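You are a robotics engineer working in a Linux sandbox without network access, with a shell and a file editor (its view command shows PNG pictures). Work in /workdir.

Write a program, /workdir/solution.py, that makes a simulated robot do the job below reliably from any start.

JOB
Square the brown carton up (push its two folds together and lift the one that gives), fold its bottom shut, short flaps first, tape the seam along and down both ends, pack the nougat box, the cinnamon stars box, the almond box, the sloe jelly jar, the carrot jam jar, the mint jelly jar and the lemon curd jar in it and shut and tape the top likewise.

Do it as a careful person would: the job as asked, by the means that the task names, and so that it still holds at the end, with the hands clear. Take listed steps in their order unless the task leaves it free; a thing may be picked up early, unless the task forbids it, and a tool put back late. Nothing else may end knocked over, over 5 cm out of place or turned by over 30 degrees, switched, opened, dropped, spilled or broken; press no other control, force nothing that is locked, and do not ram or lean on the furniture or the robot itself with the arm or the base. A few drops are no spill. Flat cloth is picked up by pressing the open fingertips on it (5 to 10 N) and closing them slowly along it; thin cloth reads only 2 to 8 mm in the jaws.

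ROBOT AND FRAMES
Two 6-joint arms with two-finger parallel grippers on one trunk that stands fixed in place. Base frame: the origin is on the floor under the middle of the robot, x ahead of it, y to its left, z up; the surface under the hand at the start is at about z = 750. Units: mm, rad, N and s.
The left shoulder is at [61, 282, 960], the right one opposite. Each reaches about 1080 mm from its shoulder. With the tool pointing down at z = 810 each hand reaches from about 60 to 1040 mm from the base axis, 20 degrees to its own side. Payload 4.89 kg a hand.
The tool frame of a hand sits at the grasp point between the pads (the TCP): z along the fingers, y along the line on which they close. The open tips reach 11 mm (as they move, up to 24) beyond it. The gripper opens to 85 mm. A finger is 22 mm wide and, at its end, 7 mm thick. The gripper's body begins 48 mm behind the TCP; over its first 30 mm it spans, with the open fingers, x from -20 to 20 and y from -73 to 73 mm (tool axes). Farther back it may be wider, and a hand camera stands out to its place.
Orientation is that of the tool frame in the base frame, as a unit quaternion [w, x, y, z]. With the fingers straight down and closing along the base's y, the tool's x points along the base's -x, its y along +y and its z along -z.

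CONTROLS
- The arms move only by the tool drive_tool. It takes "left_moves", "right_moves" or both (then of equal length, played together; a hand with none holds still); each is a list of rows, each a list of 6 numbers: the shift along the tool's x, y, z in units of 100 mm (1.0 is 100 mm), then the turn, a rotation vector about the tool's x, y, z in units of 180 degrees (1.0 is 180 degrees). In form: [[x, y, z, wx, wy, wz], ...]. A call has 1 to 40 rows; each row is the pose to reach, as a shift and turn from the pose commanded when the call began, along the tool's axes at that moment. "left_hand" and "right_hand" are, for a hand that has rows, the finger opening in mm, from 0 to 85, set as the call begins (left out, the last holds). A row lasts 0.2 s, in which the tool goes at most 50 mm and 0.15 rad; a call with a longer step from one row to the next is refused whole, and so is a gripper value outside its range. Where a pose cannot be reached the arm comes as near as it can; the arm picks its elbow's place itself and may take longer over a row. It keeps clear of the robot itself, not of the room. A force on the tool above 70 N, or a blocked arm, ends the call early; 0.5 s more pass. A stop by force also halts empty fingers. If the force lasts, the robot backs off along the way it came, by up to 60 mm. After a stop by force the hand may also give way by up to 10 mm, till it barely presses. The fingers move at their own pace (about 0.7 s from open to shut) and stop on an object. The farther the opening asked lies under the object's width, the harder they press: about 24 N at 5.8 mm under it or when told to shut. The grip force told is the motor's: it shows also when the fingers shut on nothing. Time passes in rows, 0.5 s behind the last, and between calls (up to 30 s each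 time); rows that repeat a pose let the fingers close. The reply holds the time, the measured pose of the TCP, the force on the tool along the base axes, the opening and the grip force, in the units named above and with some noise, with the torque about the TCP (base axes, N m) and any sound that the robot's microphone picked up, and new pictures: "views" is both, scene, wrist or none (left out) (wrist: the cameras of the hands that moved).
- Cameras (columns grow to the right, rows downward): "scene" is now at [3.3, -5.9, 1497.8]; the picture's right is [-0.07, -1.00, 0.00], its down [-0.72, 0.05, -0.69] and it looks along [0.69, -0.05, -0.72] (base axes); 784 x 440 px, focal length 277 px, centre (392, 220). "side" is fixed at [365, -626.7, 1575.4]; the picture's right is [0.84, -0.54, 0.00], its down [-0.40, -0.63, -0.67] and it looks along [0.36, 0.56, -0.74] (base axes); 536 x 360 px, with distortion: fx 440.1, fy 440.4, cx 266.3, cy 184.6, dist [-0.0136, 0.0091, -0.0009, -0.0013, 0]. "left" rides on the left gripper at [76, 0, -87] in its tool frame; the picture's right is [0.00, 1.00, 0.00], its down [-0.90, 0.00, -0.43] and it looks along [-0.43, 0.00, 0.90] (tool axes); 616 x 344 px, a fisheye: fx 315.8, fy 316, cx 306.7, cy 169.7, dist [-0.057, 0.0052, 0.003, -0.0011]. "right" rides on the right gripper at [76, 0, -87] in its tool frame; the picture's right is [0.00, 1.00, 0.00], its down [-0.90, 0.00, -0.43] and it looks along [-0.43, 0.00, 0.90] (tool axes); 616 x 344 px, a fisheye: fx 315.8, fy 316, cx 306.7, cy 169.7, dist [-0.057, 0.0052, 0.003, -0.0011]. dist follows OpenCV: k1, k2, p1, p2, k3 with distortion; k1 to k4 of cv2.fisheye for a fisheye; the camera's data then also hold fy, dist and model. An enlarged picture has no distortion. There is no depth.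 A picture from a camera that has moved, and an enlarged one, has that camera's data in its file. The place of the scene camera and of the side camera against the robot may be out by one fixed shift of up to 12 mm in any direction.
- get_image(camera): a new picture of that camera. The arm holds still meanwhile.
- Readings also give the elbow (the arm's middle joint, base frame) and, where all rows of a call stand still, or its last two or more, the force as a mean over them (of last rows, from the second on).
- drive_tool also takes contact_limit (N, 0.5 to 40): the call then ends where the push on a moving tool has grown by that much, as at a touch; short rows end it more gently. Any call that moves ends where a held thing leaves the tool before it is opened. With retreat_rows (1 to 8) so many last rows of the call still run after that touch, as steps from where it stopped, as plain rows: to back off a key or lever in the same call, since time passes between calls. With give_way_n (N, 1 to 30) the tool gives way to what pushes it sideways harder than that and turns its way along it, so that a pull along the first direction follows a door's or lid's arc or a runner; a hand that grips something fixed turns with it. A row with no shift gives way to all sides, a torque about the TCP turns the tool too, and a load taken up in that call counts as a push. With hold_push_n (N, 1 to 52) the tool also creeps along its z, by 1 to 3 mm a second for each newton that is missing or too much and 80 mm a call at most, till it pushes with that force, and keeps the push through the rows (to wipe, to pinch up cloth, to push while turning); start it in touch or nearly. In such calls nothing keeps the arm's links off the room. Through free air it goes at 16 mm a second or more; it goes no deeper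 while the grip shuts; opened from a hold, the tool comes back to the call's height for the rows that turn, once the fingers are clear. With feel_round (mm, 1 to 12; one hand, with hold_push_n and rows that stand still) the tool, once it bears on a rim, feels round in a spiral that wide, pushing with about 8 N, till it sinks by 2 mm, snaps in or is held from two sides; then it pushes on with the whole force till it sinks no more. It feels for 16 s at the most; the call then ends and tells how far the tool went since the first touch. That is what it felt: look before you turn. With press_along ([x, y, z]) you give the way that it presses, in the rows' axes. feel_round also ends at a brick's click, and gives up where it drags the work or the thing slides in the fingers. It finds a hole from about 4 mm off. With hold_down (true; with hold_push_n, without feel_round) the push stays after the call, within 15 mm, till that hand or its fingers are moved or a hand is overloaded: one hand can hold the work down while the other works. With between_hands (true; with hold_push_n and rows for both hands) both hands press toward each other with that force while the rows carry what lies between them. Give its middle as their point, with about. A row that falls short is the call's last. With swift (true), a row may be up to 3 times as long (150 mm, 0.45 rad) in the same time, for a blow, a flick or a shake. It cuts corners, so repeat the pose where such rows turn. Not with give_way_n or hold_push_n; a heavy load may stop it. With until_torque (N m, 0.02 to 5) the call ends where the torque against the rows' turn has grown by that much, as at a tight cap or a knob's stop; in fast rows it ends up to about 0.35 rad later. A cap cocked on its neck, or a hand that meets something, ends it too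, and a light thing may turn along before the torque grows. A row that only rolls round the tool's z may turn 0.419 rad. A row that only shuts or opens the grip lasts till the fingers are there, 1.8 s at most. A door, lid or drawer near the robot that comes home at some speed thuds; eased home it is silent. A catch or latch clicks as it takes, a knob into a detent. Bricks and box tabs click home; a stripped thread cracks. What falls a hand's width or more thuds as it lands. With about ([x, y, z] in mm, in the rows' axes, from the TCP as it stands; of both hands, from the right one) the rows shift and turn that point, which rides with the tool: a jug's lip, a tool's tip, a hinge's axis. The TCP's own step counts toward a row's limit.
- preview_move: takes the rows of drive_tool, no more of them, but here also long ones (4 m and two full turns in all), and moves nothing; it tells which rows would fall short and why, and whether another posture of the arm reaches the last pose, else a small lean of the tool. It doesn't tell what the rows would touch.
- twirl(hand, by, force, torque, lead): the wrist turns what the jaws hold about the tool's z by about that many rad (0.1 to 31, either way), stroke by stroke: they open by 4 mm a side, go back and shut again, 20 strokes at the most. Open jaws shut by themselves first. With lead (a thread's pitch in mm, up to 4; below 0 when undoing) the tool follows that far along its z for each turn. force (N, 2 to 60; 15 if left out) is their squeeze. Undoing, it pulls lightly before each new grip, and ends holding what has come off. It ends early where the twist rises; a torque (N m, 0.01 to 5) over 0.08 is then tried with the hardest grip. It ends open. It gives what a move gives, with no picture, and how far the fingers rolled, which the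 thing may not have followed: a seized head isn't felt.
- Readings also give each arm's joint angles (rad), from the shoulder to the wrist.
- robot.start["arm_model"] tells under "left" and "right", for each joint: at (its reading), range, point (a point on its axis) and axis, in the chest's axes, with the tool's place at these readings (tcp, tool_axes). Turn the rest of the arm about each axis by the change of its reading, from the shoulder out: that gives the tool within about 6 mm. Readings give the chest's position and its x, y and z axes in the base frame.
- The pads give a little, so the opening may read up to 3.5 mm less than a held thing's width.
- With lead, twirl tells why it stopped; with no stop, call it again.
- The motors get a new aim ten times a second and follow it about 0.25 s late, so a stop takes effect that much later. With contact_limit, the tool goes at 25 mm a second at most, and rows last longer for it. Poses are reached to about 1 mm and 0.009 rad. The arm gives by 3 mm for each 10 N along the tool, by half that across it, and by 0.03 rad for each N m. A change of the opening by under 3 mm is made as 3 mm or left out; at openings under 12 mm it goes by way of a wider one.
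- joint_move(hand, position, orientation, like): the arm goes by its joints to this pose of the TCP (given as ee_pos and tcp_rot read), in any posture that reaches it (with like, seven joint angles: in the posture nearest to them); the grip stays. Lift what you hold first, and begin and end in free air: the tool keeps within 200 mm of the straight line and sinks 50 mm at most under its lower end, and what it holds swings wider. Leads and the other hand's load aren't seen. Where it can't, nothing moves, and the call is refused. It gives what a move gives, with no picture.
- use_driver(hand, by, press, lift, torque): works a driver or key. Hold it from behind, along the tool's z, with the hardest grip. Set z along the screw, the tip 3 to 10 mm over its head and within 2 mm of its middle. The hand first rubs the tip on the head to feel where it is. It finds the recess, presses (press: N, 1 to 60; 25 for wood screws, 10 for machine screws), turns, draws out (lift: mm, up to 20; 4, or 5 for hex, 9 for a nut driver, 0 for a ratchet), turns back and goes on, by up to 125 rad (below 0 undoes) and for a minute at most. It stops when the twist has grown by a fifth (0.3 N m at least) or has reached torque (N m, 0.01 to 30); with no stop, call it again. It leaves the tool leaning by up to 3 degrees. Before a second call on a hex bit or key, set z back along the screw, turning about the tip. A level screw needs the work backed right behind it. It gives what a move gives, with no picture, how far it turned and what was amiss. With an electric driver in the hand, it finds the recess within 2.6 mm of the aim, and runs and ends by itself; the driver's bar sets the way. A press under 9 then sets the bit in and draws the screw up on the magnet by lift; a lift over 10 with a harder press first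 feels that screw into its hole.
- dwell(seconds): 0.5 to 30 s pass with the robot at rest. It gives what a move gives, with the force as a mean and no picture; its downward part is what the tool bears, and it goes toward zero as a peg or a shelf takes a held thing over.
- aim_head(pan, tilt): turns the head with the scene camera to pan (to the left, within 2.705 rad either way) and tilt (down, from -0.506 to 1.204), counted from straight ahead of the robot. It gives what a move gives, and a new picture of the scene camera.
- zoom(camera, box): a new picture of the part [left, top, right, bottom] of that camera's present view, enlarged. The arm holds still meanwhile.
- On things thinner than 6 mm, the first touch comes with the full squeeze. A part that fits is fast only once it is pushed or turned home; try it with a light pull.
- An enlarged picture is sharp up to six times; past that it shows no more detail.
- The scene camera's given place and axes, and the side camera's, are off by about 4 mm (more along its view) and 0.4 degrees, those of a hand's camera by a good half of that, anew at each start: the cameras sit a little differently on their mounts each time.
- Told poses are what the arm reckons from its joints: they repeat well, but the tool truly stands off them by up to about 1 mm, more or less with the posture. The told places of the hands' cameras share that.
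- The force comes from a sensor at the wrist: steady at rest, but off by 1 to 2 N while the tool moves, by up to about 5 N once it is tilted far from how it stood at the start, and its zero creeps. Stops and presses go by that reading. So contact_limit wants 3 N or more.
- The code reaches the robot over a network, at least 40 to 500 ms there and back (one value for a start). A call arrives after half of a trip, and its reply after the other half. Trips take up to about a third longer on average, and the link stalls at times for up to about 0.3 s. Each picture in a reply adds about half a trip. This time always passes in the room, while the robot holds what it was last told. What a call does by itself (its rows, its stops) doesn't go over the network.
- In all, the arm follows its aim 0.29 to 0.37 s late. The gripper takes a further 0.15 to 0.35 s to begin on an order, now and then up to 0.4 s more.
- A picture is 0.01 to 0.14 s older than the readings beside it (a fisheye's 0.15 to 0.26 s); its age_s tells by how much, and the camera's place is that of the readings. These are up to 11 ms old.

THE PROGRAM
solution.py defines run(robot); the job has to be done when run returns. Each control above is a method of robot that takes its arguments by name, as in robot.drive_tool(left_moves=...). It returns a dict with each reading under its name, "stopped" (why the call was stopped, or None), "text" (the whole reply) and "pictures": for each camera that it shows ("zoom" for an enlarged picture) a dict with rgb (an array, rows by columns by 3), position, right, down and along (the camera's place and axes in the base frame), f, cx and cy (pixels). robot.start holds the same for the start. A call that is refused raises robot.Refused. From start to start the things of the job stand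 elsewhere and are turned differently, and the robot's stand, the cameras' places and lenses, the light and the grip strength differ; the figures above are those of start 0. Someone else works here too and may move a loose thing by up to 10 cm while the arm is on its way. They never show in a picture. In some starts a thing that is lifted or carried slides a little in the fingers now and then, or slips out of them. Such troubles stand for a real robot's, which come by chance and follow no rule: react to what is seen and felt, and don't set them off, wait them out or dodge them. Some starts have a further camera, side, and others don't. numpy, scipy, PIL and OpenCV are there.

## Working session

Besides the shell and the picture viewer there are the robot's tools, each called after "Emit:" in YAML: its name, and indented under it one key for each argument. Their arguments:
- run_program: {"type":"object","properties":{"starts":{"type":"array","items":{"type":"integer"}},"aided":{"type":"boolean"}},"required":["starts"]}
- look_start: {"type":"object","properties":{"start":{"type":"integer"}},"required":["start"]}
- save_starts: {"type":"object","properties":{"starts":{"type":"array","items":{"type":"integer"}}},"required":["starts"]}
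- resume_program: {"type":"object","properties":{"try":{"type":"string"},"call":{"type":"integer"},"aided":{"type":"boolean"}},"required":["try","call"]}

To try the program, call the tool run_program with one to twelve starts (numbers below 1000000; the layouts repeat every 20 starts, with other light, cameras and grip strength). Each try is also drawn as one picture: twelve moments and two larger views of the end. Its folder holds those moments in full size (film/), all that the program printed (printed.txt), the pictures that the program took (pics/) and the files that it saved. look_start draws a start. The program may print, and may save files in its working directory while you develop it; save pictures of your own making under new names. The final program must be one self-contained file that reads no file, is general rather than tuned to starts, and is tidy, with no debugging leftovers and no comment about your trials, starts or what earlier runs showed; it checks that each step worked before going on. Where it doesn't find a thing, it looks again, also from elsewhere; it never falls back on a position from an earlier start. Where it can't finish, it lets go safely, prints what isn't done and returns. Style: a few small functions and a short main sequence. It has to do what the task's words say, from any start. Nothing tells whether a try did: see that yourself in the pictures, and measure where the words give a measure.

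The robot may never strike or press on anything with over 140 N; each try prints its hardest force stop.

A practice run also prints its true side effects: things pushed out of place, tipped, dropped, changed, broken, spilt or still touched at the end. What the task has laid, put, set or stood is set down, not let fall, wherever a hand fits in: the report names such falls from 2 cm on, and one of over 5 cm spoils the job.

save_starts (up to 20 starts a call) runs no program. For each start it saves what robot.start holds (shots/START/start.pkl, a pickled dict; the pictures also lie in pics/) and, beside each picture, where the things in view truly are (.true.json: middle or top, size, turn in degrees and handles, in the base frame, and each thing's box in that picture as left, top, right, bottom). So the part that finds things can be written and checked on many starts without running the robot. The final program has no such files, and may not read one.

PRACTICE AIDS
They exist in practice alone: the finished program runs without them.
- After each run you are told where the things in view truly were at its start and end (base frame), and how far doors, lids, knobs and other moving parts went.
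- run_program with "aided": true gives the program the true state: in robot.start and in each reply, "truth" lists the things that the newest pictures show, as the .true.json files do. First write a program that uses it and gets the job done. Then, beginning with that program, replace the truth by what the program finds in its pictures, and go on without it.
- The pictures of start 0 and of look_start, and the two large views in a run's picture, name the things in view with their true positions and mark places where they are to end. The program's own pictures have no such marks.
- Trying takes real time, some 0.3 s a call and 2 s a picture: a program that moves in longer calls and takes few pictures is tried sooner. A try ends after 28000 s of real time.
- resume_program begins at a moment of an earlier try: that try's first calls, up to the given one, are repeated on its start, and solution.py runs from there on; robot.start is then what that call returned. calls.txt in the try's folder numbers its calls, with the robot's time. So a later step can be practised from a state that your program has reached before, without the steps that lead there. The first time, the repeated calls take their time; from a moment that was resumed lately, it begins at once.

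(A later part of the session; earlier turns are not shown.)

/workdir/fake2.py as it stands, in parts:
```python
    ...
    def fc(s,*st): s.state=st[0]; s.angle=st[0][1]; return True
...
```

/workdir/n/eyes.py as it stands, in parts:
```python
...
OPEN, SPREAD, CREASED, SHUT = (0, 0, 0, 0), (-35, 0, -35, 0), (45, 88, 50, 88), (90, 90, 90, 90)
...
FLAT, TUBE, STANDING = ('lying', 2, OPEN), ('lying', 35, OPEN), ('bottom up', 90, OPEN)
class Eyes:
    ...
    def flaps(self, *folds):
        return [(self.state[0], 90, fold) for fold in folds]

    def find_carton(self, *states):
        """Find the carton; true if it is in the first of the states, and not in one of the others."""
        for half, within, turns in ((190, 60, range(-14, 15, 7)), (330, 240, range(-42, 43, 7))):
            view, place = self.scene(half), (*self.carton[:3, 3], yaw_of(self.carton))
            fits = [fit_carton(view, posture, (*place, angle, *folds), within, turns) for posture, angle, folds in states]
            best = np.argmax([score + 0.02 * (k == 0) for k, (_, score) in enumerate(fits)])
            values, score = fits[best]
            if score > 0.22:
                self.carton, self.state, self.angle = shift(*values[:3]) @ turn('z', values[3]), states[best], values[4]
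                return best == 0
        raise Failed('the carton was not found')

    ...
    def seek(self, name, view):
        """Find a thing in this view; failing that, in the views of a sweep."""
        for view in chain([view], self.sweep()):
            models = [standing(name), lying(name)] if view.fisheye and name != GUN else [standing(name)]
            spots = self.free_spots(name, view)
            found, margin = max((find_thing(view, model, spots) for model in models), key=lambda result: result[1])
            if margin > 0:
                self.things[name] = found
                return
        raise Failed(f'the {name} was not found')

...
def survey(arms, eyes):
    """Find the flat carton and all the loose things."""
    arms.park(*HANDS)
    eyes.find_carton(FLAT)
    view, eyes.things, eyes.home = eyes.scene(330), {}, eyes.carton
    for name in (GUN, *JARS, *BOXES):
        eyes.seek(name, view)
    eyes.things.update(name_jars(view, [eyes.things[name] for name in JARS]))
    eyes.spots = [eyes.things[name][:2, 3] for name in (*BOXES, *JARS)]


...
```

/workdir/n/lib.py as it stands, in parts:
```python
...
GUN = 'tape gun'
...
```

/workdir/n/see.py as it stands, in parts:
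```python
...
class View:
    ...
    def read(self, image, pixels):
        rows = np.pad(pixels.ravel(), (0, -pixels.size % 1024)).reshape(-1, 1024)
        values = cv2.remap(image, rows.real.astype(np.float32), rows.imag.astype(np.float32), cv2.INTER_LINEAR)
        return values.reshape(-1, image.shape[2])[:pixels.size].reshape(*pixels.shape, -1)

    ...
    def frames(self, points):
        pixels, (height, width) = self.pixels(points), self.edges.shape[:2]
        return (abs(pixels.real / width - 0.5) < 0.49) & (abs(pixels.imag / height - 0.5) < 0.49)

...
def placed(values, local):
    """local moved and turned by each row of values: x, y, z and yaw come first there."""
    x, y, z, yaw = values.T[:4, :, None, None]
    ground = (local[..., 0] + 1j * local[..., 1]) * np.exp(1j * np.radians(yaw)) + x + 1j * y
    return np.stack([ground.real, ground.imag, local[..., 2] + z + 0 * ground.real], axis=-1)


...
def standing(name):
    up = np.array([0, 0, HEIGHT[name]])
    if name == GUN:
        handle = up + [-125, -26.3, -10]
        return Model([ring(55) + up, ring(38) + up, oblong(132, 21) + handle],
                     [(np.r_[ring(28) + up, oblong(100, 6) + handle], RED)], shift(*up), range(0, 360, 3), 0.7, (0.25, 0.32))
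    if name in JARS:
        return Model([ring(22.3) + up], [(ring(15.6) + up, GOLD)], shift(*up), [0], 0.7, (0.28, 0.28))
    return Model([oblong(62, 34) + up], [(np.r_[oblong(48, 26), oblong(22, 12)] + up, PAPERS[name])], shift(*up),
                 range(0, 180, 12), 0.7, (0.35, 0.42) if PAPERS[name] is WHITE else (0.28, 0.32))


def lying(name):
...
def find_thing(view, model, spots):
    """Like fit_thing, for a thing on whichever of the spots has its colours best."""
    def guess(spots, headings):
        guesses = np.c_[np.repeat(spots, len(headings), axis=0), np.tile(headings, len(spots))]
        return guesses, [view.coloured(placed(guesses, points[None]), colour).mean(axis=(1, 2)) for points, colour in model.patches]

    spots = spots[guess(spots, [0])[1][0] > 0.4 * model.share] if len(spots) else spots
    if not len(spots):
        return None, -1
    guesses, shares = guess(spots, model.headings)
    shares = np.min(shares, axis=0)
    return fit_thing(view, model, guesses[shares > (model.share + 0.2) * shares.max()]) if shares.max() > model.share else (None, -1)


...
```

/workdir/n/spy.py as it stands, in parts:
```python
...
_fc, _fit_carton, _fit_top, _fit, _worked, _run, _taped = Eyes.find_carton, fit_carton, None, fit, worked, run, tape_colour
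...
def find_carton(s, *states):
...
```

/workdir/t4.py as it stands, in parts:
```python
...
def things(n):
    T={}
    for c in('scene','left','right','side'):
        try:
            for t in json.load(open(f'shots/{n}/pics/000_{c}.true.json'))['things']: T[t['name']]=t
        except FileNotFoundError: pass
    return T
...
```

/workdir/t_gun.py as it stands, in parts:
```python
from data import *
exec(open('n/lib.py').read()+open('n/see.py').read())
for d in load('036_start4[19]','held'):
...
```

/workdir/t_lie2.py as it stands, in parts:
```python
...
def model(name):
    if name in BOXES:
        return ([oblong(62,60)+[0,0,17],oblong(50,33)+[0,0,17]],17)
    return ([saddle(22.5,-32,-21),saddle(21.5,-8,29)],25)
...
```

```bash
cd /workdir && cat n/shut.py n/pack.py n/main.py
```

```text
# ---------------------------------------------------------------- folding and taping

def fold_short_flaps(arms, top):
    """Fold both short flaps; the open right hand ends holding the two down."""
    def on_flap(angle, radius, gap):
        return radius * sin(angle) - gap * cos(angle), radius * cos(angle) + gap * sin(angle)

    def far(angle, radius, gap=0):
        inward, up = on_flap(angle, radius, 2 + gap)
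        across = np.interp(angle, [30, 70], [0, -33])
        return top @ shift(64.5 - inward, across, up - 4.5) @ turn('x', 8) @ turn('z', 90) @ DOWN @ tip(85)

    def near(angle, radius, gap=0):
        inward, up = on_flap(angle, radius, 2 + gap + 11 * abs(cos(angle + 35)))
        return top @ shift(inward - 107, 5, up - 6) @ turn('y', -35) @ DOWN @ tip()

    angles = (0, 15, 30, 45, 58, 70, 82, 92, 99, 99)
    arms.move([near(0, 110, 20), near(0, 75, 20), near(0, 50, 20), near(0, 48, 8)]
              + [near(min(98, 1.12 * a), 48) for a in angles],
              [far(0, 110, 22), far(0, 80, 22), far(0, 58, 22), far(0, 58, 8)]
              + [far(a, np.interp(a, [45, 90], [58, 64])) for a in angles], grip={'left': 0, 'right': 85})
    arms.move([top @ shift(-95, 5, 98) @ turn('y', -35) @ DOWN @ tip(), from_side('left', top, 150, 100)])


def from_side(hand, top, out, up, lean=45):
    """A shut hand leaning in over a long side, its tips that far out from the seam and up from the top."""
    side = SIDE[hand]
    return top @ shift(0, out * side, up) @ turn('x', -lean * side) @ turn('z', -90 * side) @ DOWN @ tip()


def fold_long_flaps(arms, top):
    """Crease the long flaps one after the other; let go, they keep the short ones down."""
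    arc = ((145, 95), (138, 50), (120, 48), (103, 58), (87, 67), (73, 72), (63, 70), (53, 64), (44, 56), (37, 45),
           (32, 32), (29, 19), (28, 10), (28, 5))
    arms.move([from_side('left', top, *point) for point in (*arc, (28, 0), (28, 0))])
    arms.press_down('left', 20)
    arms.move(right=[arms.moved('right', z=50), arms.moved('right', z=105)])
    arms.move(right=[from_side('right', top, *point) for point in (*arc, (28, 5))], grip={'right': 0})
    arms.move(*([from_side(hand, top, *point) for point in ((45, 30), (70, 55), (110, 110))] for hand in HANDS))


def fold_shut(arms, eyes):
    right, _, left, _ = eyes.state[2]
    held_down, sprung_up = (right, 95, left, 95), (right, 0, left, 0)
    if not eyes.find_carton(*eyes.flaps(sprung_up, CREASED)):
        return
    fold_short_flaps(arms, eyes.top())
    require(eyes.find_carton(*eyes.flaps(held_down, sprung_up)), 'the short flaps did not fold')
    fold_long_flaps(arms, eyes.top())
    require(eyes.find_carton(*eyes.flaps(CREASED, sprung_up)), 'the long flaps did not fold')


def hold_seam(arms, top):
    """The left hand's two fingertips press both long flaps down near the robot's end."""
    arms.move([top @ shift(-60, 0, up) @ turn('y', -40) @ DOWN @ tip(56) for up in (92, 52, 39, 29, 19, 11, 5, 3, 3)],
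              grip={'left': 56})
    arms.press_down('left', 20)


def hold_behind(arms, top):
    """The left hand gets out of the gun's way and holds the carton down behind it."""
    arms.move(top @ shift(-25, 10, 35) @ inv(top) @ arms.aim['left'], grip={'left': 62})
    arms.move([top @ shift(-55, 105, 45) @ turn('z', -45) @ turn('y', -42) @ DOWN @ tip(),
               from_side('left', top @ shift(70), 71, 39)], grip={'left': 0})
    arms.move([from_side('left', top @ shift(80), 16, up) for up in (25, 17, 11, 7, 3, 2, 2)])
    arms.press_down('left', 22)


# From the middle of the tape roll's upper face to the roller, and from the roller to the hand on the handle.
ROLLER, GUN_GRASP = shift(103.6, -59.6, -24), shift(-194, 33.3, 1) @ turn('y', -45) @ DOWN


def roller_at(top, along, up, lean, aside=0):
    """The hand's pose that holds the gun over the seam with its roller there."""
    return top @ shift(along, aside, up) @ turn('y', lean) @ turn('x', 90) @ GUN_GRASP


def take_gun(arms, eyes):
    for _ in range(4):
        look = eyes.things[GUN] @ shift(-30, -10, 130) @ DOWN
        arms.move(right=[*unwound(arms.aim['right'], shift(z=70) @ look), look], grip={'right': 44})
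        if eyes.confirm(GUN, 'right'):
            break
    grasp = eyes.things[GUN] @ ROLLER @ GUN_GRASP
    arms.move(right=[shift(z=up) @ grasp for up in (75, 55)])
    arms.close_in('right', shift(z=45) @ grasp, grasp)
    arms.grip(right=0)
    require(18 < arms.width('right') < 26, 'the fingers missed the handle of the gun')
    arms.carrying = {'right'}
    eyes.borrowed.setdefault(GUN, eyes.things[GUN])
    arms.move(right=[shift(0, -40, 180) @ grasp, roller_at(eyes.top(), -30, 60, 52, -170)], step=40)


def gun_sits_straight(view):
    """The end of the handle fills the hand's picture nearly to the top, unless the gun has tipped in the fingers."""
    rays = np.array([(x, y, 30) for x in range(-3, 4) for y in (-13.5, -13, -12.5)])
    return view.coloured(view.eye + rays @ view.axes, (-15, 25, 0.2, 3)).mean() > 0.4


def put_gun_back(arms, eyes):
    grasp = eyes.borrowed[GUN] @ ROLLER @ GUN_GRASP
    arms.move(right=[roller_at(eyes.top(), -30, 60, 52, -170), shift(0, -40, 180) @ grasp]
              + [shift(z=z) @ grasp for z in (90, 60, 40, 25, 10, 3, 0)])
    arms.carrying, eyes.things[GUN] = set(), eyes.borrowed.pop(GUN)
    arms.grip(right=44)
    arms.move(right=[shift(z=up) @ grasp for up in (40, 170)])


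def bear_on(arms, pose, normal, depth, give):
    """Press the roller on a face. pose(depth) aims that far behind it; the depth that is right comes back."""
    free = arms.force('right') @ normal
    for _ in range(5):
        arms.move(right=[pose(depth)] * 2, step=8)
        missing = 6.5 - (arms.force('right') @ normal - free)
        depth += give * missing
        if abs(missing) < 2:
            return depth
    raise Failed('the roller found no hold on the carton')


def roll_tape(arms, top):
    """Roll the tape up the far wall, along the seam and down the near wall, and cut it there."""
    def roll(*points):
        arms.move(right=[roller_at(top, *point) for point in points])

    ahead, upward = top[:3, 0], top[:3, 2]
    roll((130, 60, 60, -90), (140, 10, 85), (132, -48, 96), (132, -48, 96))
    far = 121 - bear_on(arms, lambda depth: roller_at(top, 121 - depth, -48, 96), ahead, 11, 1.5)
    roll(*((far, up, 96) for up in (-37, -26, -15, -5)))
    roll((far + 3, 2, 92), (far + 8, 10, 86), (far + 5, 16, 79), (far - 3, 17, 71), *[(far - 12, 17, 62)] * 2)
    up = 12 - bear_on(arms, lambda depth: roller_at(top, far - 12, 12 - depth, 62), upward, 5, 0.8)
    roll(*((along, up, 62) for along in (88, 74, 58, 42, 28)))
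    hold_behind(arms, top)
    edge = far - 220
    corner = ((5, -3.5), (-1, -3), (-6, 1), (-12, 4), (-17, 1), (-19, -6), (-18, -14), (-18, -14))
    roll(*zip(np.linspace(16, edge + 14, 8), np.linspace(up, up - 3.5, 8), np.linspace(60, 35, 8)),
         *((edge + a, up + b, 35) for a, b in corner))
    near = edge - 12 + bear_on(arms, lambda depth: roller_at(top, edge - 12 + depth, -6, 35), -ahead, 8, 0.9)
    arms.heard = ''
    roll(*((near, -down, 35) for down in (14, 24, 34, 43, 50)), *((near + 1, -50, lean) for lean in (40, 45, 49, 52, 52)))
    if 'snap' not in arms.heard:
        roll(*((near + 3, -50, lean) for lean in (55, 58, 58)))
    roll((near - 12, -50, 52), (near - 30, -40, 52))


def tape_colour(view, top, places):
    """How much deeper than the bare card's the colour is on both sides of the seam, at these places (along, up)."""
    points = np.array([[(x, y, z, 1) for y in (-9, 9, -50, 50)] for x, z in places]) @ top.T
    depth = abs(view.tint(points[..., :3]))
    return depth[:, :2] - depth[:, 2:].min(axis=1, keepdims=True)


def is_taped(arms, eyes):
    """Whether the tape lies all along the seam and down both ends."""
    if not eyes.find_carton(*eyes.flaps(SHUT, CREASED)):
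        return False
    top = eyes.top()
    if tape_colour(eyes.scene(), top, [(x, 0) for x in range(-98, 99, 14)] + [(-109, -14), (-109, -32)]).min() < 0.25:
        return False
    behind = top @ shift(120, 20, 90) @ turn('z', -150) @ DOWN
    arms.move([shift(-60, 120, 40) @ behind, behind])
    view = eyes.hand('left')
    arms.park('left')
    return tape_colour(view, top, [(109, -down) for down in range(14, 39, 4)]).mean() > 0.06


def lay_tape(arms, eyes):
    take_gun(arms, eyes)
    for _ in range(2):
        if gun_sits_straight(eyes.hand('right')):
            break
        put_gun_back(arms, eyes)
        take_gun(arms, eyes)
    try:
        eyes.find_carton(*eyes.flaps(CREASED, SHUT))
        hold_seam(arms, eyes.top())
        roll_tape(arms, eyes.top())
    finally:
        if arms.carrying:
            arms.move([arms.moved('left', z=12), arms.moved('left', 0, 60, 70), arms.moved('left', -60, 190, 150)],
                      [arms.aim['right'], arms.moved('right', 10, -120, 45)])
            put_gun_back(arms, eyes)


def tape_shut(arms, eyes):
    if not is_taped(arms, eyes):
        lay_tape(arms, eyes)
        require(is_taped(arms, eyes), 'the tape does not lie along the seam and down both ends')
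    if GUN in eyes.borrowed:      # it slipped on its way back
        take_gun(arms, eyes)
        put_gun_back(arms, eyes)

# ---------------------------------------------------------------- turning over and packing

def turn_over(arms, eyes):
    """Both hands take the carton by its long walls and turn it over, a quarter at a time."""
    def hands(frame, lean, gap):
        return [frame @ turn('y', lean) @ shift(y=SIDE[hand] * (76.5 + gap)) @ turn('x', -35 * SIDE[hand])
                @ turn('z', -90 * SIDE[hand]) @ DOWN @ tip(45) @ shift(11) for hand in HANDS]

    def move(*steps, **options):
        arms.move(*zip(*(hands(*step) for step in steps)), **options)

    def squeeze(frame):
        free, gap = arms.force('left')[1] - arms.force('right')[1], -2
        for _ in range(4):
            move((frame, -60, gap), (frame, -60, gap), step=5)
            missing = 11 - (arms.force('left')[1] - arms.force('right')[1] - free) / 2
            gap -= 0.22 * missing
            if abs(missing) < 5:
                return gap
        raise Failed('the hands found no hold on the carton')

    over, spot = ('upright', 90, OPEN), work_spot(eyes)
    if not eyes.find_carton(('bottom up', 90, SHUT), over):
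        return
    move((eyes.carton @ shift(-30, 0, 260), -20, 90), (eyes.carton @ shift(z=125), -60, 40), grip={'left': 45, 'right': 45})
    for start, below, beside in ((eyes.carton, 111, 109), (spot, 109, 60)):
        at = start @ shift(z=below)
        move((at, -60, 20), (at, -60, 10), (at, -60, 10))
        gap = squeeze(at)
        move((shift(z=10) @ at, -60, gap),
             *((blend(start, spot, a / 90) @ shift(z=below * cos(a) + beside * sin(a) + 14), a - 60, gap)
               for a in np.linspace(7.5, 90, 12)), (spot @ shift(z=beside + 8), 30, gap))
        move(*((spot @ shift(z=beside + z), 30, gap) for z in (4, 1, 0, 0)))
        move((spot @ shift(z=beside), 30, 6), (spot @ shift(z=beside + 5), 30, 20))
    move((spot @ shift(z=130), 25, 35), (spot @ shift(z=230), 0, 50))
    eyes.carton = spot
    require(eyes.find_carton(over, ('bottom up', 90, SHUT)), 'the carton did not turn over')


def spread_long_flaps(arms, eyes):
    """Bend both long flaps outward, out of the hands' way."""
    if not eyes.find_carton(*eyes.flaps(OPEN, SPREAD)):
        return
    arc = [(74.5 + 52 * sin(a) - 2 * cos(a), 52 * cos(a) + 2 * sin(a) - 2) for a in (0, 15, 30, 45, 58, 70, 80, 80)]
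    path = [(100, 125), (58, 105), (56, 75), (58, 52), *arc, (112, 40), (100, 70), (110, 130)]
    arms.move(*([from_side(hand, eyes.top(), *point, 10) @ shift(-11) for point in path] for hand in HANDS),
              grip={'left': 0, 'right': 0})
    arms.park(*HANDS)
    require(eyes.find_carton(*eyes.flaps(SPREAD, OPEN)), 'the long flaps did not stay open')


# Places in the carton: x, y and the ways (yaw, tilt) in which the hand fits in there.
BOX_PLACES = ((0, 46, ((90, -12), (-90, 25))), (0, -46, ((-90, -12), (90, 25))), (0, 0, ((90, 8), (-90, 8))))
JAR_PLACES = ((65, -29, ((-36, -26),)), (65, 29, ((36, -26),)), (-65, -29, ((36, 26),)), (-65, 29, ((-36, 26),)))


def place_for(eyes, name):
    """Boxes go across the middle. Jars go in the corners, the farthest jars in the far ones."""
    if name in BOXES:
        return BOX_PLACES[BOXES.index(name)]
    left = sorted(JARS[JARS.index(name):], key=lambda jar: -eyes.things[jar][0, 3])
    packed = [eyes.things[jar] for jar in JARS[:JARS.index(name)]]
    free = [place for place in JAR_PLACES if all(apart(eyes.carton @ shift(*place[:2], 72), jar) > 28 for jar in packed)]
    require(len(free) >= len(left), f'there is no room left for the {name}')
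    return free[left.index(name)]


def ease(eyes, name, hand, grasp, width):
    """How many mm a grasp leaves to other things, to the ends of the arm's reach and to the wrist's stop."""
    wrist = (grasp @ [0, 0, -242, 1])[:3] - [61, 282 * SIDE[hand], 880]
    across = np.cross([0, 0, 1], wrist)
    offset = np.cross(grasp[:3, 2], across)
    reach = norm(wrist - 100 * offset / norm(offset))
    roll = max(abs(np.degrees(np.arctan2(*across @ grasp[:3, :2]))), abs(yaw_of(grasp @ DOWN)))
    others = blocks(eyes, name) + [(eyes.carton @ shift(z=172), (109, 120))]
    return min(20, room(grasp, width + 15, others), 795 - reach, reach - 290, 2 * (170 - roll))


def hand_for(eyes, thing):
    return 'left' if thing[1, 3] > eyes.carton[1, 3] else 'right'


def width_of(name, hold):
    return 50 if name in JARS else 34 if abs(hold[1, 1]) > 0.5 else 62


def choose_grip(eyes, name, thing):
    """The best way to pack a thing that stands there: its ease, the hand's pose on the thing, the thing's in the carton."""
    x, y, ways = place_for(eyes, name)
    grips = []
    for heading, (yaw, tilt) in product(range(0, 360, 15) if name in JARS else (90, 270), ways):
        hold = turn('z', heading) @ shift(z=2 if name in JARS else -5) @ turn('y', tilt) @ DOWN
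        spare, start = ease(eyes, name, hand_for(eyes, thing), thing @ hold, width_of(name, hold)), yaw_of(thing @ hold @ DOWN)
        place = shift(x, y, HEIGHT[name] + 8) @ turn('z', yaw - heading)
        grips.append((spare - abs(start - yaw) / 40 - abs(start) / 60, spare, hold, place))
    return max(grips, key=lambda grip: grip[0])[1:]


def lifted(eyes, grasp):
    """Above the flaps, and still within reach."""
    return shift(min(0, eyes.carton[0, 3] + 150 - grasp[0, 3]), 0, 197) @ grasp


def take(arms, eyes, name, hand, hold):
    """Grip a thing, hold being the hand's pose on it; false if the hand's camera finds it elsewhere."""
    def way_in():
        return [eyes.things[name] @ hold @ shift(z=-back) for back in (110, 55)]

    grasp, width, toppled = eyes.things[name] @ hold, width_of(name, hold), is_lying(eyes.things[name])
    above = shift(*grasp[:2, 3], 985) @ turn('z', yaw_of(grasp @ DOWN)) @ DOWN
    arms.park(*set(HANDS) - {hand})
    arms.move(**{hand: unwound(arms.aim[hand], lifted(eyes, grasp)) + ([above] if toppled else way_in())}, grip={hand: width + 15})
    if not eyes.confirm(name, hand):
        arms.move(**{hand: [arms.moved(hand, z=max(0, 1020 - arms.aim[hand][2, 3]))]})
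        return False
    if toppled:
        arms.move(**{hand: way_in()})
    grasp = eyes.things[name] @ hold
    arms.close_in(hand, grasp @ shift(z=-42), grasp)
    arms.grip(**{hand: 0 if name in JARS else width - 4.5})
    require(arms.reply[hand + '_grasp_force'] > 0.8 and abs(arms.width(hand) - width + 2) < 5, f'the fingers missed the {name}')
    return True


def lower(arms, hand, goal):
    """Lower a thing into its place by feel. Where it catches, lift it and try a little aside."""
    for aside in ((0, 0), (0, 0), (4, 0), (-4, 0), (0, 4), (0, -4)):
        arms.move(**{hand: [shift(*aside, 76) @ goal] * 2})
        arms.move(**{hand: shift(*aside, -5) @ goal}, contact_limit=5)
        if arms.pose(hand)[2, 3] < goal[2, 3] + 20:
            return
        arms.move(**{hand: arms.moved(hand, z=15)})
    raise Failed('there is no room to set it down')


def carry(arms, eyes, name, hand, hold, place, inward=(0, 0)):
    """Take the gripped thing over the flaps to its place and let go; the hand comes down that much aside at first."""
    grasp, goal = arms.aim[hand], place @ hold
    high, over = lifted(eyes, grasp), shift(*inward) @ goal
    arms.carrying = {hand}
    arms.move(**{hand: [shift(z=20) @ grasp, shift(z=80) @ grasp, high, *unwound(high, shift(z=190) @ over), shift(z=90) @ goal]})
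    lower(arms, hand, goal)
    arms.carrying, eyes.things[name] = set(), place
    arms.grip(**{hand: width_of(name, hold) + 7})
    arms.move(**{hand: [arms.moved(hand, z=25), shift(z=150) @ over]})


def stand_free(arms, eyes, name):
    """Stand a thing that has toppled, or is hemmed in, on one of the spots where the loose things stood at first."""
    thing, hand = eyes.things[name], hand_for(eyes, eyes.things[name])
    ends = [shift(z=-30) @ turn('y', a) @ shift(z=30) for a in ((0, 90, 180, 270) if name in BOXES and is_lying(thing) else (0,))]
    holds = [turn('z', heading) @ shift(z=-22) @ turn('y', tilt) @ DOWN @ shift(z=-12)
             for tilt in (0, -25, 25, -45, 45, -60, 60) for heading in range(0, 360, 15 if name in JARS else 90)]
    grips = [(end, hold) for end, hold in product(ends, holds) for grasp in [thing @ end @ hold]
             if grasp[2, 2] < -0.7 and abs(grasp[2, 1]) < 0.1]
    end, hold = max(grips, key=lambda grip: ease(eyes, name, hand, thing @ grip[0] @ grip[1], width_of(name, grip[1])))
    others = [top for other, top in eyes.things.items() if other != name]
    spots = [shift(*spot, BOARD + HEIGHT[name]) for spot in sorted(eyes.spots, key=lambda spot: norm(spot - thing[:2, 3]))]
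    places = [spot @ turn('z', a) for spot in spots if all(apart(spot, top) > 62 for top in others) for a in range(0, 360, 30)]
    require(places, f'there is no free spot for the {name}')
    place = max(places, key=lambda place: min(12, ease(eyes, name, hand, place @ hold, width_of(name, hold)),
                                              choose_grip(eyes, name, place)[0]))
    if take(arms, eyes, name, hand, end @ hold):
        carry(arms, eyes, name, hand, hold, place)


def pack(arms, eyes, name):
    for _ in range(5):
        thing = eyes.things[name]
        if eyes.in_carton(thing[:3, 3]):
            return
        hand, (spare, hold, place) = hand_for(eyes, thing), choose_grip(eyes, name, thing)
        if is_lying(thing) or spare < 0:
            stand_free(arms, eyes, name)
        elif take(arms, eyes, name, hand, hold):
            eyes.find_carton(eyes.state)
            return carry(arms, eyes, name, hand, hold, eyes.carton @ place, -0.3 * place[:2, 3])
    raise Failed(f'the {name} does not stay where it was seen')

# ---------------------------------------------------------------- the job

def let_go(arms):
    """Set down what the hands carry, open them and take them out of the way."""
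    carrying, arms.carrying = arms.carrying, set()
    if carrying:
        arms.move(**{hand: arms.moved(hand, z=BOARD + 30 - arms.aim[hand][2, 3]) for hand in carrying}, contact_limit=5)
    arms.grip(**{hand: min(85, arms.width(hand) + 10) for hand in HANDS})
    for hand in HANDS:
        try:
            arms.move(**{hand: arms.aim[hand] @ shift(z=-50)})
        except Failed:
            arms.move(**{hand: arms.moved(hand, 20, 0, 30)})
    arms.park(*HANDS)


def park(arms, eyes):
    arms.park(*HANDS)


STEPS = (('set the cameras', calibrate), ('find the things', survey),
         ('square the carton up', square_up), ('stand it bottom up', stand_up),
         ('fold the bottom shut', fold_shut), ('tape the bottom', tape_shut),
         ('turn the carton over', turn_over), ('open the top', spread_long_flaps),
         *((f'pack the {name}', partial(pack, name=name)) for name in (*BOXES, *JARS)), ('clear the carton', park),
         ('fold the top shut', fold_shut), ('tape the top', tape_shut), ('take the hands away', park))


def worked(step, arms, eyes):
    """Try a step up to three times, with the hands freed after each failure."""
    for _ in range(3):
        try:
            step(arms, eyes)
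            return True
        except (Failed, arms.robot.Refused) as trouble:
            print('Trouble:', trouble)
            with suppress(Failed, arms.robot.Refused):
                let_go(arms)
    return False


def run(robot):
    arms = Arms(robot)
    eyes = Eyes(arms)
    for done, (_, step) in enumerate(STEPS):
        if not worked(step, arms, eyes):
            print('Not done:', '; '.join(task for task, _ in STEPS[done:]))
            return
    print('The carton is packed and taped.')
```

```bash
cd /workdir && cat n/spy.py t_both.sh t_survey.py t_al3.py t_al4.py data.py fake2.py
```

```text
# ---- dev only
import sys, time, pickle
KN = {}; LAST = {}
def V(*a): return np.array(a, float)
def r1(a): return ' '.join('%.1f' % x for x in np.ravel(a))
class Spy:
    def __init__(s, robot): s.r, s.start, s.Refused, s.n, s.t = robot, robot.start, robot.Refused, 0, 0; s.P = {}; s.note(robot.start)
    def note(s, reply):
        T = reply.get('truth') or []
        for t in T['things'] if isinstance(T, dict) else T:
            n = t['name']; KN[n] = t
            if n.endswith(('jar', 'box', 'gun')):
                o = LAST.setdefault(n, t)
                if norm(V(*o['centre']) - t['centre']) > 2.5 or abs(o['tilt'] - t['tilt']) > 2:
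                    print(f"   #{s.n} ~ {n} {o['centre']} -> {t['centre']} yaw {t['yaw']} tilt {t['tilt']}"); LAST[n] = t
    def __getattr__(s, name):
        def f(**k):
            l = getattr(s.r, name)(**k); s.n += 1; s.t = l.get('time', s.t)
            if name == 'drive_tool':
                odd = [re.sub('the force on the tool changed by as much.*', 'TOUCH', x)[:200] for x in l['text'].split('\n') if not x.startswith(('stops so far', 'left_', 'right_', 'time', 'chest', 'head', 'left joints', 'right joints'))]
                print(f'  #{s.n} t{s.t:.0f}', *[f"{h[0].upper()}{len(k[h + '_moves'])} [{r1(l[h + '_ee_pos'])}] F[{r1(l[h + '_ft_force'])}] w{l[h + '_gripper_width']} g{l[h + '_grasp_force']}" for h in HANDS if h + '_moves' in k], odd or '')
            s.note(l); s.P.update({h: (l[h + '_ee_pos'], l[h + '_tcp_rot'], l[h + '_gripper_width']) for h in HANDS if h + '_ee_pos' in l})
            for cam, pic in (l.get('pictures') or {}).items():
                pickle.dump(dict(tag=STEP[0], cam=cam, pic=pic, known=dict(KN), n=s.n, offset=STEP[1] and dict(STEP[1].offset, scene=STEP[1].correction), hand={h: s.P.get(h) for h in HANDS}), open('k%03d.pkl' % s.n, 'wb'))
            return l
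        return f
STEP = ['', None]
def true_carton(state):
    K = KN
    if state[0] == 'lying':
        a = K.get('brown carton left wall', K.get('brown carton right wall'))['now']; t = K['brown carton inside']; yaw = t['yaw'] + 90
        c = shift(*t['top']) @ turn('z', yaw) @ shift(42, -72.5 * cos(a)); return V(c[0, 3], c[1, 3], yaw, a)
    t = K['brown carton']; psi = (t['yaw'] + 90) % 180 - 90
    a = 90 if state[0] == 'upright' else 180 - K['brown carton back wall']['now']
    c = shift(*t['centre']) @ turn('z', psi) @ shift(72.5 * cos(a), 72.5 * sin(a) + 2); return V(c[0, 3], c[1, 3], psi, a)
_fc, _fit_carton, _fit_top, _fit, _worked, _run, _taped = Eyes.find_carton, fit_carton, None, fit, worked, run, tape_colour
SC = []
def fit(*a):
    r = _fit(*a); SC.append(r[1]); return r
def fit_carton(*a):
    r = _fit_carton(*a); QS.append('%.0f' % (100 * r[1])); return r
QS = []
def find_carton(s, *states):
    QS.clear()
    try: r = _fc(s, *states)
    except Failed: print('   carton NOT FOUND', QS); raise
    mine = V(*s.carton[:2, 3], yaw_of(s.carton), s.angle)
    try: err = r1(mine - true_carton(s.state))
    except Exception: err = '-'
    flaps = ' '.join(f"{''.join(w[0] for w in n.replace('back', 'K').split()[2:4])}{t['now']:.0f}" for n, t in KN.items() if 'flap' in n and abs(t['now']) > 3)
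    print(f'   carton {r} {s.state[0]} {s.state[2]} [{r1(mine)}] err [{err}] q{"/".join(QS)} | {flaps}')
    return r
Eyes.find_carton = find_carton
def err_of(name, r):
    C = [t for n, t in KN.items() if n.endswith(name[-3:]) and (name in JARS or name in n)]
    if r is None or not C: return ''
    mid = r @ shift(z=-31 * (name != GUN))
    t = min(C, key=lambda t: norm(mid[:2, 3] - t['centre'][:2])); P = shift(*t['centre']) @ turn('z', t['yaw'])
    return f"{'LYING ' if is_lying(r) else ''}[{r1(r[:3, 3])}] err [" + r1(mid[:2, 3] - (P @ shift(38.4, 9.1) if name == GUN else P)[:2, 3]) + ('' if name in JARS else ' y%.1f' % ((yaw_of(r) - t['yaw'] + 90) % 180 - 90)) + (' ' + t['name'][:5] if name in JARS else '') + ']' + (f" TILT{t['tilt']}" if t['tilt'] > 5 else '')
_refit, _find_thing, _seek = refit_thing, find_thing, Eyes.seek
def refit_thing(view, name, *a):
    r = _refit(view, name, *a)
    print(f"   refit {name[:6]} {'wrist' if view.fisheye else 'scene'} q{100 * SC[-1]:.0f}", err_of(name, r) or None)
    return r
MS = []
def find_thing(view, model, spots):
    r = _find_thing(view, model, spots); MS.append(('w' if view.fisheye else 's') + ('L' if is_lying(model.top) else '') + ('-' if r[0] is None else '%.0f' % (100 * r[1]))); return r
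def seek(s, name, view):
    MS.clear()
    try: _seek(s, name, view); print(f'   seek {name[:6]}', *MS, err_of(name, s.things[name]))
    except Failed: print(f'   seek {name[:6]} FAILED', *MS); raise
Eyes.seek = seek
def tape_colour(view, top, places):
    r = _taped(view, top, places); print('   taped min %.2f mean %.2f:' % (r.min(), r.mean()), ' '.join('%.0f' % (100 * v) for v in r.min(axis=1))); return r
_gss = gun_sits_straight
def gun_sits_straight(view):
    r = _gss(view); print('   gun straight', r, KN['red tape gun']['yaw'], KN['red tape gun']['tilt']); return r
def worked(step, arms, eyes):
    STEP[:] = [n for n, s in STEPS if s is step][0], eyes
    print(f'== {STEP[0]} #{arms.robot.n} t{arms.robot.t:.0f} w{time.time() - T0:.0f}')
    r = _worked(step, arms, eyes)
    if step is calibrate: print('   offsets', *[f'{k} [{r1(v)}]' for k, v in eyes.offset.items()], r1(eyes.correction[:3, 3]), 'yaw %.2f' % yaw_of(eyes.correction))
    return r
def run(robot):
    global T0
    T0 = time.time(); sys.stdout = open('log.txt', 'w', buffering=1)
    _run(Spy(robot)); print(f'END w{time.time() - T0:.0f}')
(python3 t_lie4.py 0 >/tmp/a & python3 t_lie4.py 1 >/tmp/b; wait); cat /tmp/a /tmp/b | cut -d' ' -f1 | sort | uniq -c;  cat /tmp/a /tmp/b | grep -v '^ok' | grep -v '^none.*X L'| sort
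(python3 t_lie5.py 0 >/tmp/c & python3 t_lie5.py 1 >/tmp/d; wait); cat /tmp/c /tmp/d | cut -d' ' -f1 | sort | uniq -c;  cat /tmp/c /tmp/d | grep '^BAD\|^none.....\*' | sort | head -50; echo; cat /tmp/c /tmp/d | grep '^ok' | grep -v 'L e[0-9-]* m-' | cut -d' ' -f2-9 | sort | paste - - -
from t_lie4 import *
# the survey on the scene pictures of earlier runs, and a search for each thing with the carton upright
bad=0;n=0;worst=0;T=0
for d in [d for d in load('03[5-9]_*','find the things','set the cam') if d['cam']=='zoom' and d['pic']['f']<800 and (d['n']<6 or d['tag'][0]=='f')][int(sys.argv[1])::2]:
    v=view_of(d); E=eyes_for(d); true=E.things; E.things={}; E.carton=E.home; E.sweep=lambda:iter(()); t0=time.time()
    try:
        for name in (GUN,*JARS,*BOXES): E.seek(name,v)
        E.things.update(name_jars(v,[E.things[k] for k in JARS]))
        e=max(norm((E.things[k]-true[k])[:2,3]) for k in true)
    except Failed as f: e=999; print(f)
    n+=1; T+=time.time()-t0
    if e>(32 if d['tag'].startswith('set') else 8): bad+=1; print(d['file'][-22:],d['tag'],{k[:4]:round(norm((E.things[k]-true[k])[:2,3])) for k in E.things},flush=True)
print(n,'bad',bad,'t %.1f'%(T/n))
from t_lie4 import *
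rng=np.random.default_rng(1); name='almond box'; m=standing(name)
D=[d for d in load('039_*','pack','find the')+load('045_*','pack','find the','set the') if (d['cam']=='right' or d['cam']=='zoom' and d['pic']['f']<800 and d['tag'][0]=='f') and d['offset']]
def peaks(v,m,S,n):
    out=[]
    for _ in range(n):
        r=find_thing(v,m,S)
        if r[0] is None: break
        out.append(r); S=S[norm(S[:,:2]-r[0][:2,3],axis=1)>45]
    return max(out,key=lambda r:r[1],default=(None,-1))
V={'as is':lambda v,S:find_thing(v,m,S),'6deg':lambda v,S:find_thing(v,m._replace(headings=range(0,180,6)),S),'3 peaks':lambda v,S:peaks(v,m,S,3)}
R={k:[] for k in V}
for d in D[int(sys.argv[1])::2]:
    t=d['known'][name]; c=np.r_[t['centre'][:2],BOARD]
    if t['centre'][2]>793 or abs(t['centre'][1])<150 and d['tag'][0]=='p': continue
    v=view_of(d); E=eyes_for(d); E.home=shift(*rng.uniform(-2,2,2))@E.home
    if d['tag'][0]!='p': E.carton=E.home
    S=E.free_spots(name,v)
    if not len(S): continue
    g=np.c_[grid(c,6,3),[t['yaw']]*len(grid(c,6,3))]; there=norm((S-c)[:,:2],axis=1).min()<4 and fit_thing(v,m,g)[1]>0
    for k,f in V.items():
        r=f(v,S); ok=r[1]>0 and norm(r[0][:2,3]-c[:2])<10
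        R[k].append(('w' if v.fisheye else 's')+('hit' if ok else 'FALSE' if r[1]>0 else 'miss' if there else 'absent'))
import collections
for k in V: print(k,sorted(collections.Counter(R[k]).items()))
from t_lie4 import *
rng=np.random.default_rng(1); name='almond box'; m=standing(name)._replace(headings=range(0,180,6)); ims=[]; hit=[]
D=[d for d in load('039_*','pack','find the')+load('045_*','pack','find the','set the') if d['cam'] in HANDS and d['offset']]
for d in D:
    t=d['known'][name]; c=np.r_[t['centre'][:2],BOARD]
    v=view_of(d); E=eyes_for(d); E.home=shift(*rng.uniform(-2,2,2))@E.home
    if d['tag'][0]!='p': E.carton=E.home
    S=E.free_spots(name,v)
    if not len(S): continue
    r=find_thing(v,m,S)
    if r[1]<=-0.03: continue
    P=placed(np.array([[*r[0][:2,3],r[0][2,3]-60,yaw_of(r[0])]]),m.patches[0][0][None]); sh=v.coloured(P,WHITE).mean()
    L=v.read(v.logs,v.pixels(P)).mean(axis=-1).ravel(); info=(round(100*r[1]),round(sh,2),round(float(L.mean()-np.median(v.logs.mean(axis=2))),2),round(float(L.std()),2),round(float(abs(v.tint(P).mean())),2))
    if norm(r[0][:2,3]-c[:2])<10: hit.append(info); continue
    print(d['file'][-21:],info)
    im=d['pic']['rgb'].copy(); px=v.pixels(placed(np.array([[*r[0][:2,3],r[0][2,3]-60,yaw_of(r[0])]]),np.array(m.outlines))[0,0]); cv2.polylines(im,[np.c_[px.real,px.imag].round().astype(np.int32)],True,(255,0,255),2); ims.append(im)
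hit=np.array(hit); print(len(D),len(hit),hit.min(axis=0),hit.max(axis=0),np.sort(hit[:,2])[:8],np.sort(hit[:,3])[-8:]); sheet(ims[:16],4,380)
import pickle,glob,cv2,numpy as np
def load(pat,*tags):
    out=[]
    for f in sorted(glob.glob(f'/workdir/runs/{pat}/k*.pkl')):
        d=pickle.load(open(f,'rb')); d['run']=f.split('/')[-2]; d['file']=f
        if not tags or any(d['tag'].startswith(t) for t in tags): out.append(d)
    return out
def sheet(ims,cols,w,name='m'):
    h=round(w*ims[0].shape[0]/ims[0].shape[1]); ims=[cv2.resize(np.ascontiguousarray(i[...,::-1]),(w,h),interpolation=cv2.INTER_AREA) for i in ims]
    while len(ims)%cols: ims.append(ims[0]*0)
    cv2.imwrite(f'/workdir/v/{name}.png',np.vstack([np.hstack(ims[i:i+cols]) for i in range(0,len(ims),cols)]))
"kinematic dry run of the whole job with perfect eyes"
import sys,runpy
G=runpy.run_path('/workdir/fake.py'); globals().update({k:v for k,v in G.items() if not k.startswith('__')})
def go(n):
    F=Fake(n); M={}
    src=open('/workdir/solution.py').read().replace("if abs(missing) < 5:","if 1:").replace("gap -= 0.22 * missing","gap = -4").replace("if apart(arms.pose('right'), right[-1]) > 10 or not all(","if 0 and not all(").replace("    if not is_taped(arms, eyes):","    if 1:")
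    exec(src,M); shift,turn=M['shift'],M['turn']
    M['require']=lambda *a:None; M['tape_colour']=lambda *a:np.ones(1); M['gun_sits_straight']=lambda *a:True; M['Arms'].press_down=lambda *a:None
    def bear(arms,pose,normal,depth,give): arms.move(right=[pose(depth)]*2); return depth
    M['bear_on']=bear
    E=M['Eyes']; E.scene=lambda *a:None; E.confirm=lambda *a:True; E.hand=lambda *a:None
    def fc(s,*st): s.state=st[0]; s.angle=st[0][1]; return True
    E.find_carton=fc
    def survey(arms,eyes):
        arms.park('left','right'); eyes.carton=eyes.home=shift(*(V(655,64.5,762)+F.o))
        eyes.things={k:shift(*t['centre'][:2],826 if 'jar' in k else 822)@turn('z',t['yaw']) for k,t in F.T.items() if 'jar' in k or 'box' in k}
        eyes.spots=[t[:2,3] for t in eyes.things.values()]; eyes.things['tape gun']=shift(*(V(696,-193,815)+F.o))@turn('z',3)
    M['survey']=survey; M['refit_thing']=lambda view,name,pose,*a:pose; M['camera_error']=lambda *a:0
    F.start['text']=''; F.start['stopped']=None
    arms=M['Arms'](F); eyes=E(arms); import io,contextlib
    for name,step in M['STEPS']:
        if name=='find the things': step=survey
        if name.startswith('pack'): F.obs.pop(name[9:])
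        if name.startswith('tape'): roll=F.obs.pop('roll')
        if name=='open the top': c=eyes.carton[:3,3]
        b=io.StringIO(); n0=F.n
        with contextlib.redirect_stdout(b): step(arms,eyes)
        if name.startswith('tape'): F.obs['roll']=roll
        for l in b.getvalue().splitlines(): print(n,name,'@%d'%n0,l.replace('  !! ','').replace('array','')[:170])
    print(n,'time %.0f'%F.t,'calls',F.n)
for n in sys.argv[1:]: go(int(n))
```

```bash
cd /workdir && python3 - <<'E'
import re
def sub(f,a,b):
    s=open(f).read(); assert s.count(a)==1,(f,a,s.count(a)); open(f,'w').write(s.replace(a,b))
sub('n/shut.py','''    if not eyes.find_carton(*eyes.flaps(SHUT, CREASED)):
        return False
    top = eyes.top()
''','''    eyes.find_carton(*eyes.flaps(SHUT, CREASED))
    top = eyes.top()
''')
sub('n/eyes.py','''    def find_carton(self, *states):''','''    def find_carton(self, *states, least=0.22):''')
sub('n/eyes.py','''        for half, within, turns in ((190, 60, range(-14, 15, 7)), (330, 240, range(-42, 43, 7))):''',
'''        for half, within, turns, enough in ((190, 60, range(-14, 15, 7), 0.24), (330, 240, range(-42, 43, 7), least)):''')
sub('n/eyes.py','if score > 0.22:','if score > enough:')
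sub('n/eyes.py','''    eyes.find_carton(FLAT)
''','''    eyes.find_carton(FLAT, least=0.16)
''')
sub('n/eyes.py','''            models = [standing(name), lying(name)] if view.fisheye and name != GUN else [standing(name)]
''','''            may_lie = view.fisheye and name in self.things.keys() - {GUN}
            models = [standing(name), lying(name)] if may_lie else [standing(name)]
''')
sub('n/see.py','[0], 0.7, (0.28, 0.28))','[0], 0.7, (0.27, 0.28))')
sub('n/see.py','''                 range(0, 180, 12), 0.7, (0.35, 0.42)''','''                 range(0, 180, 6), 0.7, (0.35, 0.42)''')
sub('n/spy.py','def find_carton(s, *states):','def find_carton(s, *states, **k):')
sub('n/spy.py','_fc(s, *states)','_fc(s, *states, **k)')
sub('fake2.py','def fc(s,*st):','def fc(s,*st,**k):')
E
cat t_lie4.py; cat t_lie5.py
```

```text
from t_lie import *
import sys,time
HOMES={}
def eyes_for(d):
    K=d['known']; E=Eyes.__new__(Eyes)
    if d['run'] not in HOMES: HOMES[d['run']]=np.array(pickle.load(open(sorted(glob.glob(f"runs/{d['run']}/k*.pkl"))[0],'rb'))['known']['brown carton inside']['top'],float)+[42,-72.5,0]
    home=HOMES[d['run']]
    if not d['tag'].startswith('pack'): E.state=FLAT; E.carton=shift(*home[:2],BOARD+60); E.angle=2
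    else: E.state=('upright',90,SPREAD); E.carton=shift(max(home[0]-50,530),max(home[1]-20,0),BOARD); E.angle=90
    E.home=shift(*home[:2],BOARD)
    E.things={k:shift(*[t for n,t in K.items() if n.endswith(k)][0]['centre']) for k in BOXES+JARS+(GUN,)}; E.things[GUN]=E.things[GUN]@shift(38,9)
    return E
def both(E,name,v):
    S=E.free_spots(name,v); t0=time.time()
    B=lambda m:find_thing(v,m,S)
    return B(standing(name)),(B(lying(name)) if v.fisheye else (None,-1)),time.time()-t0
if __name__=='__main__':
  for d,name,t,yaw in cases()[int(sys.argv[1])::2]:
    v=view_of(d); c=np.array(t['centre'],float)
    if not v.fisheye: continue
    U,L,dt=both(eyes_for(d),name,v)
    vis=v.frames(c) and norm(c-v.eye)<410
    e=lambda r:'--' if r[1]<=-1 else '%.0f'%norm((r[0]@shift(z=-31))[:2,3]-c[:2])
    y=0 if L[0] is None else (yaw_of(L[0])-yaw+90*(2-(name in BOXES)))%(360-180*(name in BOXES))-90*(2-(name in BOXES))
    pick='-' if max(U[1],L[1])<=0 else 'U' if U[1]>L[1] else 'L'
    ok='ok' if pick=='L' and float(e(L))<6 and abs(y)<8 else 'none' if pick=='-' else 'BAD'
    print(f"{ok} {name[:4]} {norm(v.eye-c):.0f}{'' if vis else 'X'} L e{e(L)} y{y:.0f} m{100*L[1]:.0f} U e{e(U)} m{100*U[1]:.0f} {d['file'][-20:]}")
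from t_lie4 import *
D=[d for d in load('039_*','pack') if d['cam']!='zoom']
for d in D[int(sys.argv[1])::2]:
    v=view_of(d); E=eyes_for(d); order=BOXES+JARS
    for name in order[order.index(d['tag'][9:]):]:
        t=[v for n,v in d['known'].items() if n.endswith(name)][0]; c=np.array(t['centre'],float)
        U,L,dt=both(E,name,v)
        e=lambda r:'--' if r[1]<=-1 else '%.0f'%norm((r[0]@shift(z=-31))[:2,3]-c[:2])
        vis=v.frames(c+[0,0,30]) and norm(c-v.eye)<400
        pick='-' if max(U[1],L[1])<=0 else 'U' if U[1]>L[1] else 'L'
        ok='ok' if pick=='U' and float(e(U))<6 else ('none' if vis else 'unseen') if pick=='-' else 'BAD'
        print(f"{ok} {name[:4]}{'*' if d['tag'].endswith(name) else ''} {norm(v.eye-c):.0f}{'' if vis else 'X'} L e{e(L)} m{100*L[1]:.0f} U e{e(U)} m{100*U[1]:.0f} {d['file'][-20:]}")
```

```bash
cd /workdir && python3 - <<'E'
def sub(f,a,b):
    s=open(f).read(); assert s.count(a)==1,(f,a,s.count(a)); open(f,'w').write(s.replace(a,b))
sub('n/see.py','''    shares = np.min(shares, axis=0)
''','''    shares = np.min(shares, axis=0) * view.frames(placed(guesses, np.array(model.outlines)[:, ::4])).all(axis=(1, 2))
''')
E
./mk.sh lib.py see.py eyes.py open.py shut.py pack.py main.py; head -20 t_lie.py; time python3 t_al4.py
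```

```text
from data import *
import re
src=open('solution.py').read(); exec(src[:src.index('# ---- dev only')] if '# ---- dev only' in src else src)
def cases():
    out=[]
    for s in (23,44,29,50,73,36):
        D=load(f'044_start{s}'); log=open(f'runs/044_start{s}/log.txt').read()
        ax={m[1]:np.array([float(m[2]),float(m[3])]) for m in re.finditer(r'LYING (.*?) (-?\d\.\d) (-?\d\.\d) ',log)}
        for d in D:
            name=d['tag'][4:]
            if name not in BOXES+JARS: continue
            t=[v for n,v in d['known'].items() if n.endswith(name)][0]
            if t['tilt']>80 and t['centre'][2]<790:
                yaw=t['yaw']
                if name in JARS:
                    a=np.degrees(np.arctan2(ax[name][1],ax[name][0]))+90; yaw=yaw if abs((yaw-a+180)%360-180)<90 else yaw+180
                out.append((d,name,t,yaw))
    for d in load('035_start49'):
        if d['n']>=164: out.append((d,'lemon curd jar',d['known']['lemon curd jar'],90))
    return out
/039_start56/k160.pkl (-2, np.float64(0.78), -1.28, 0.29, 0.1)
/039_start65/k115.pkl (-2, np.float64(1.0), 0.67, 0.11, 0.16)
/039_start75/k102.pkl (-1, np.float64(1.0), 0.72, 0.09, 0.25)
045_start107/k153.pkl (-3, np.float64(0.56), 0.12, 0.28, 0.12)
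045_start110/k105.pkl (-1, np.float64(0.84), 0.59, 0.1, 0.11)
045_start111/k164.pkl (5, np.float64(0.06), -2.33, 1.56, 0.46)
045_start113/k014.pkl (-2, np.float64(0.81), -0.38, 0.1, 0.39)
045_start114/k104.pkl (-1, np.float64(0.72), 0.25, 0.29, 0.13)
224 39 [0.   0.97 0.26 0.   0.03] [25.    1.    0.82  0.67  0.28] [0.26 0.27 0.29 0.31 0.33 0.46 0.48 0.48] [0.08 0.08 0.08 0.09 0.11 0.11 0.2  0.67]
real	2m7.753s
user	1m50.340s
sys	0m19.978s
```

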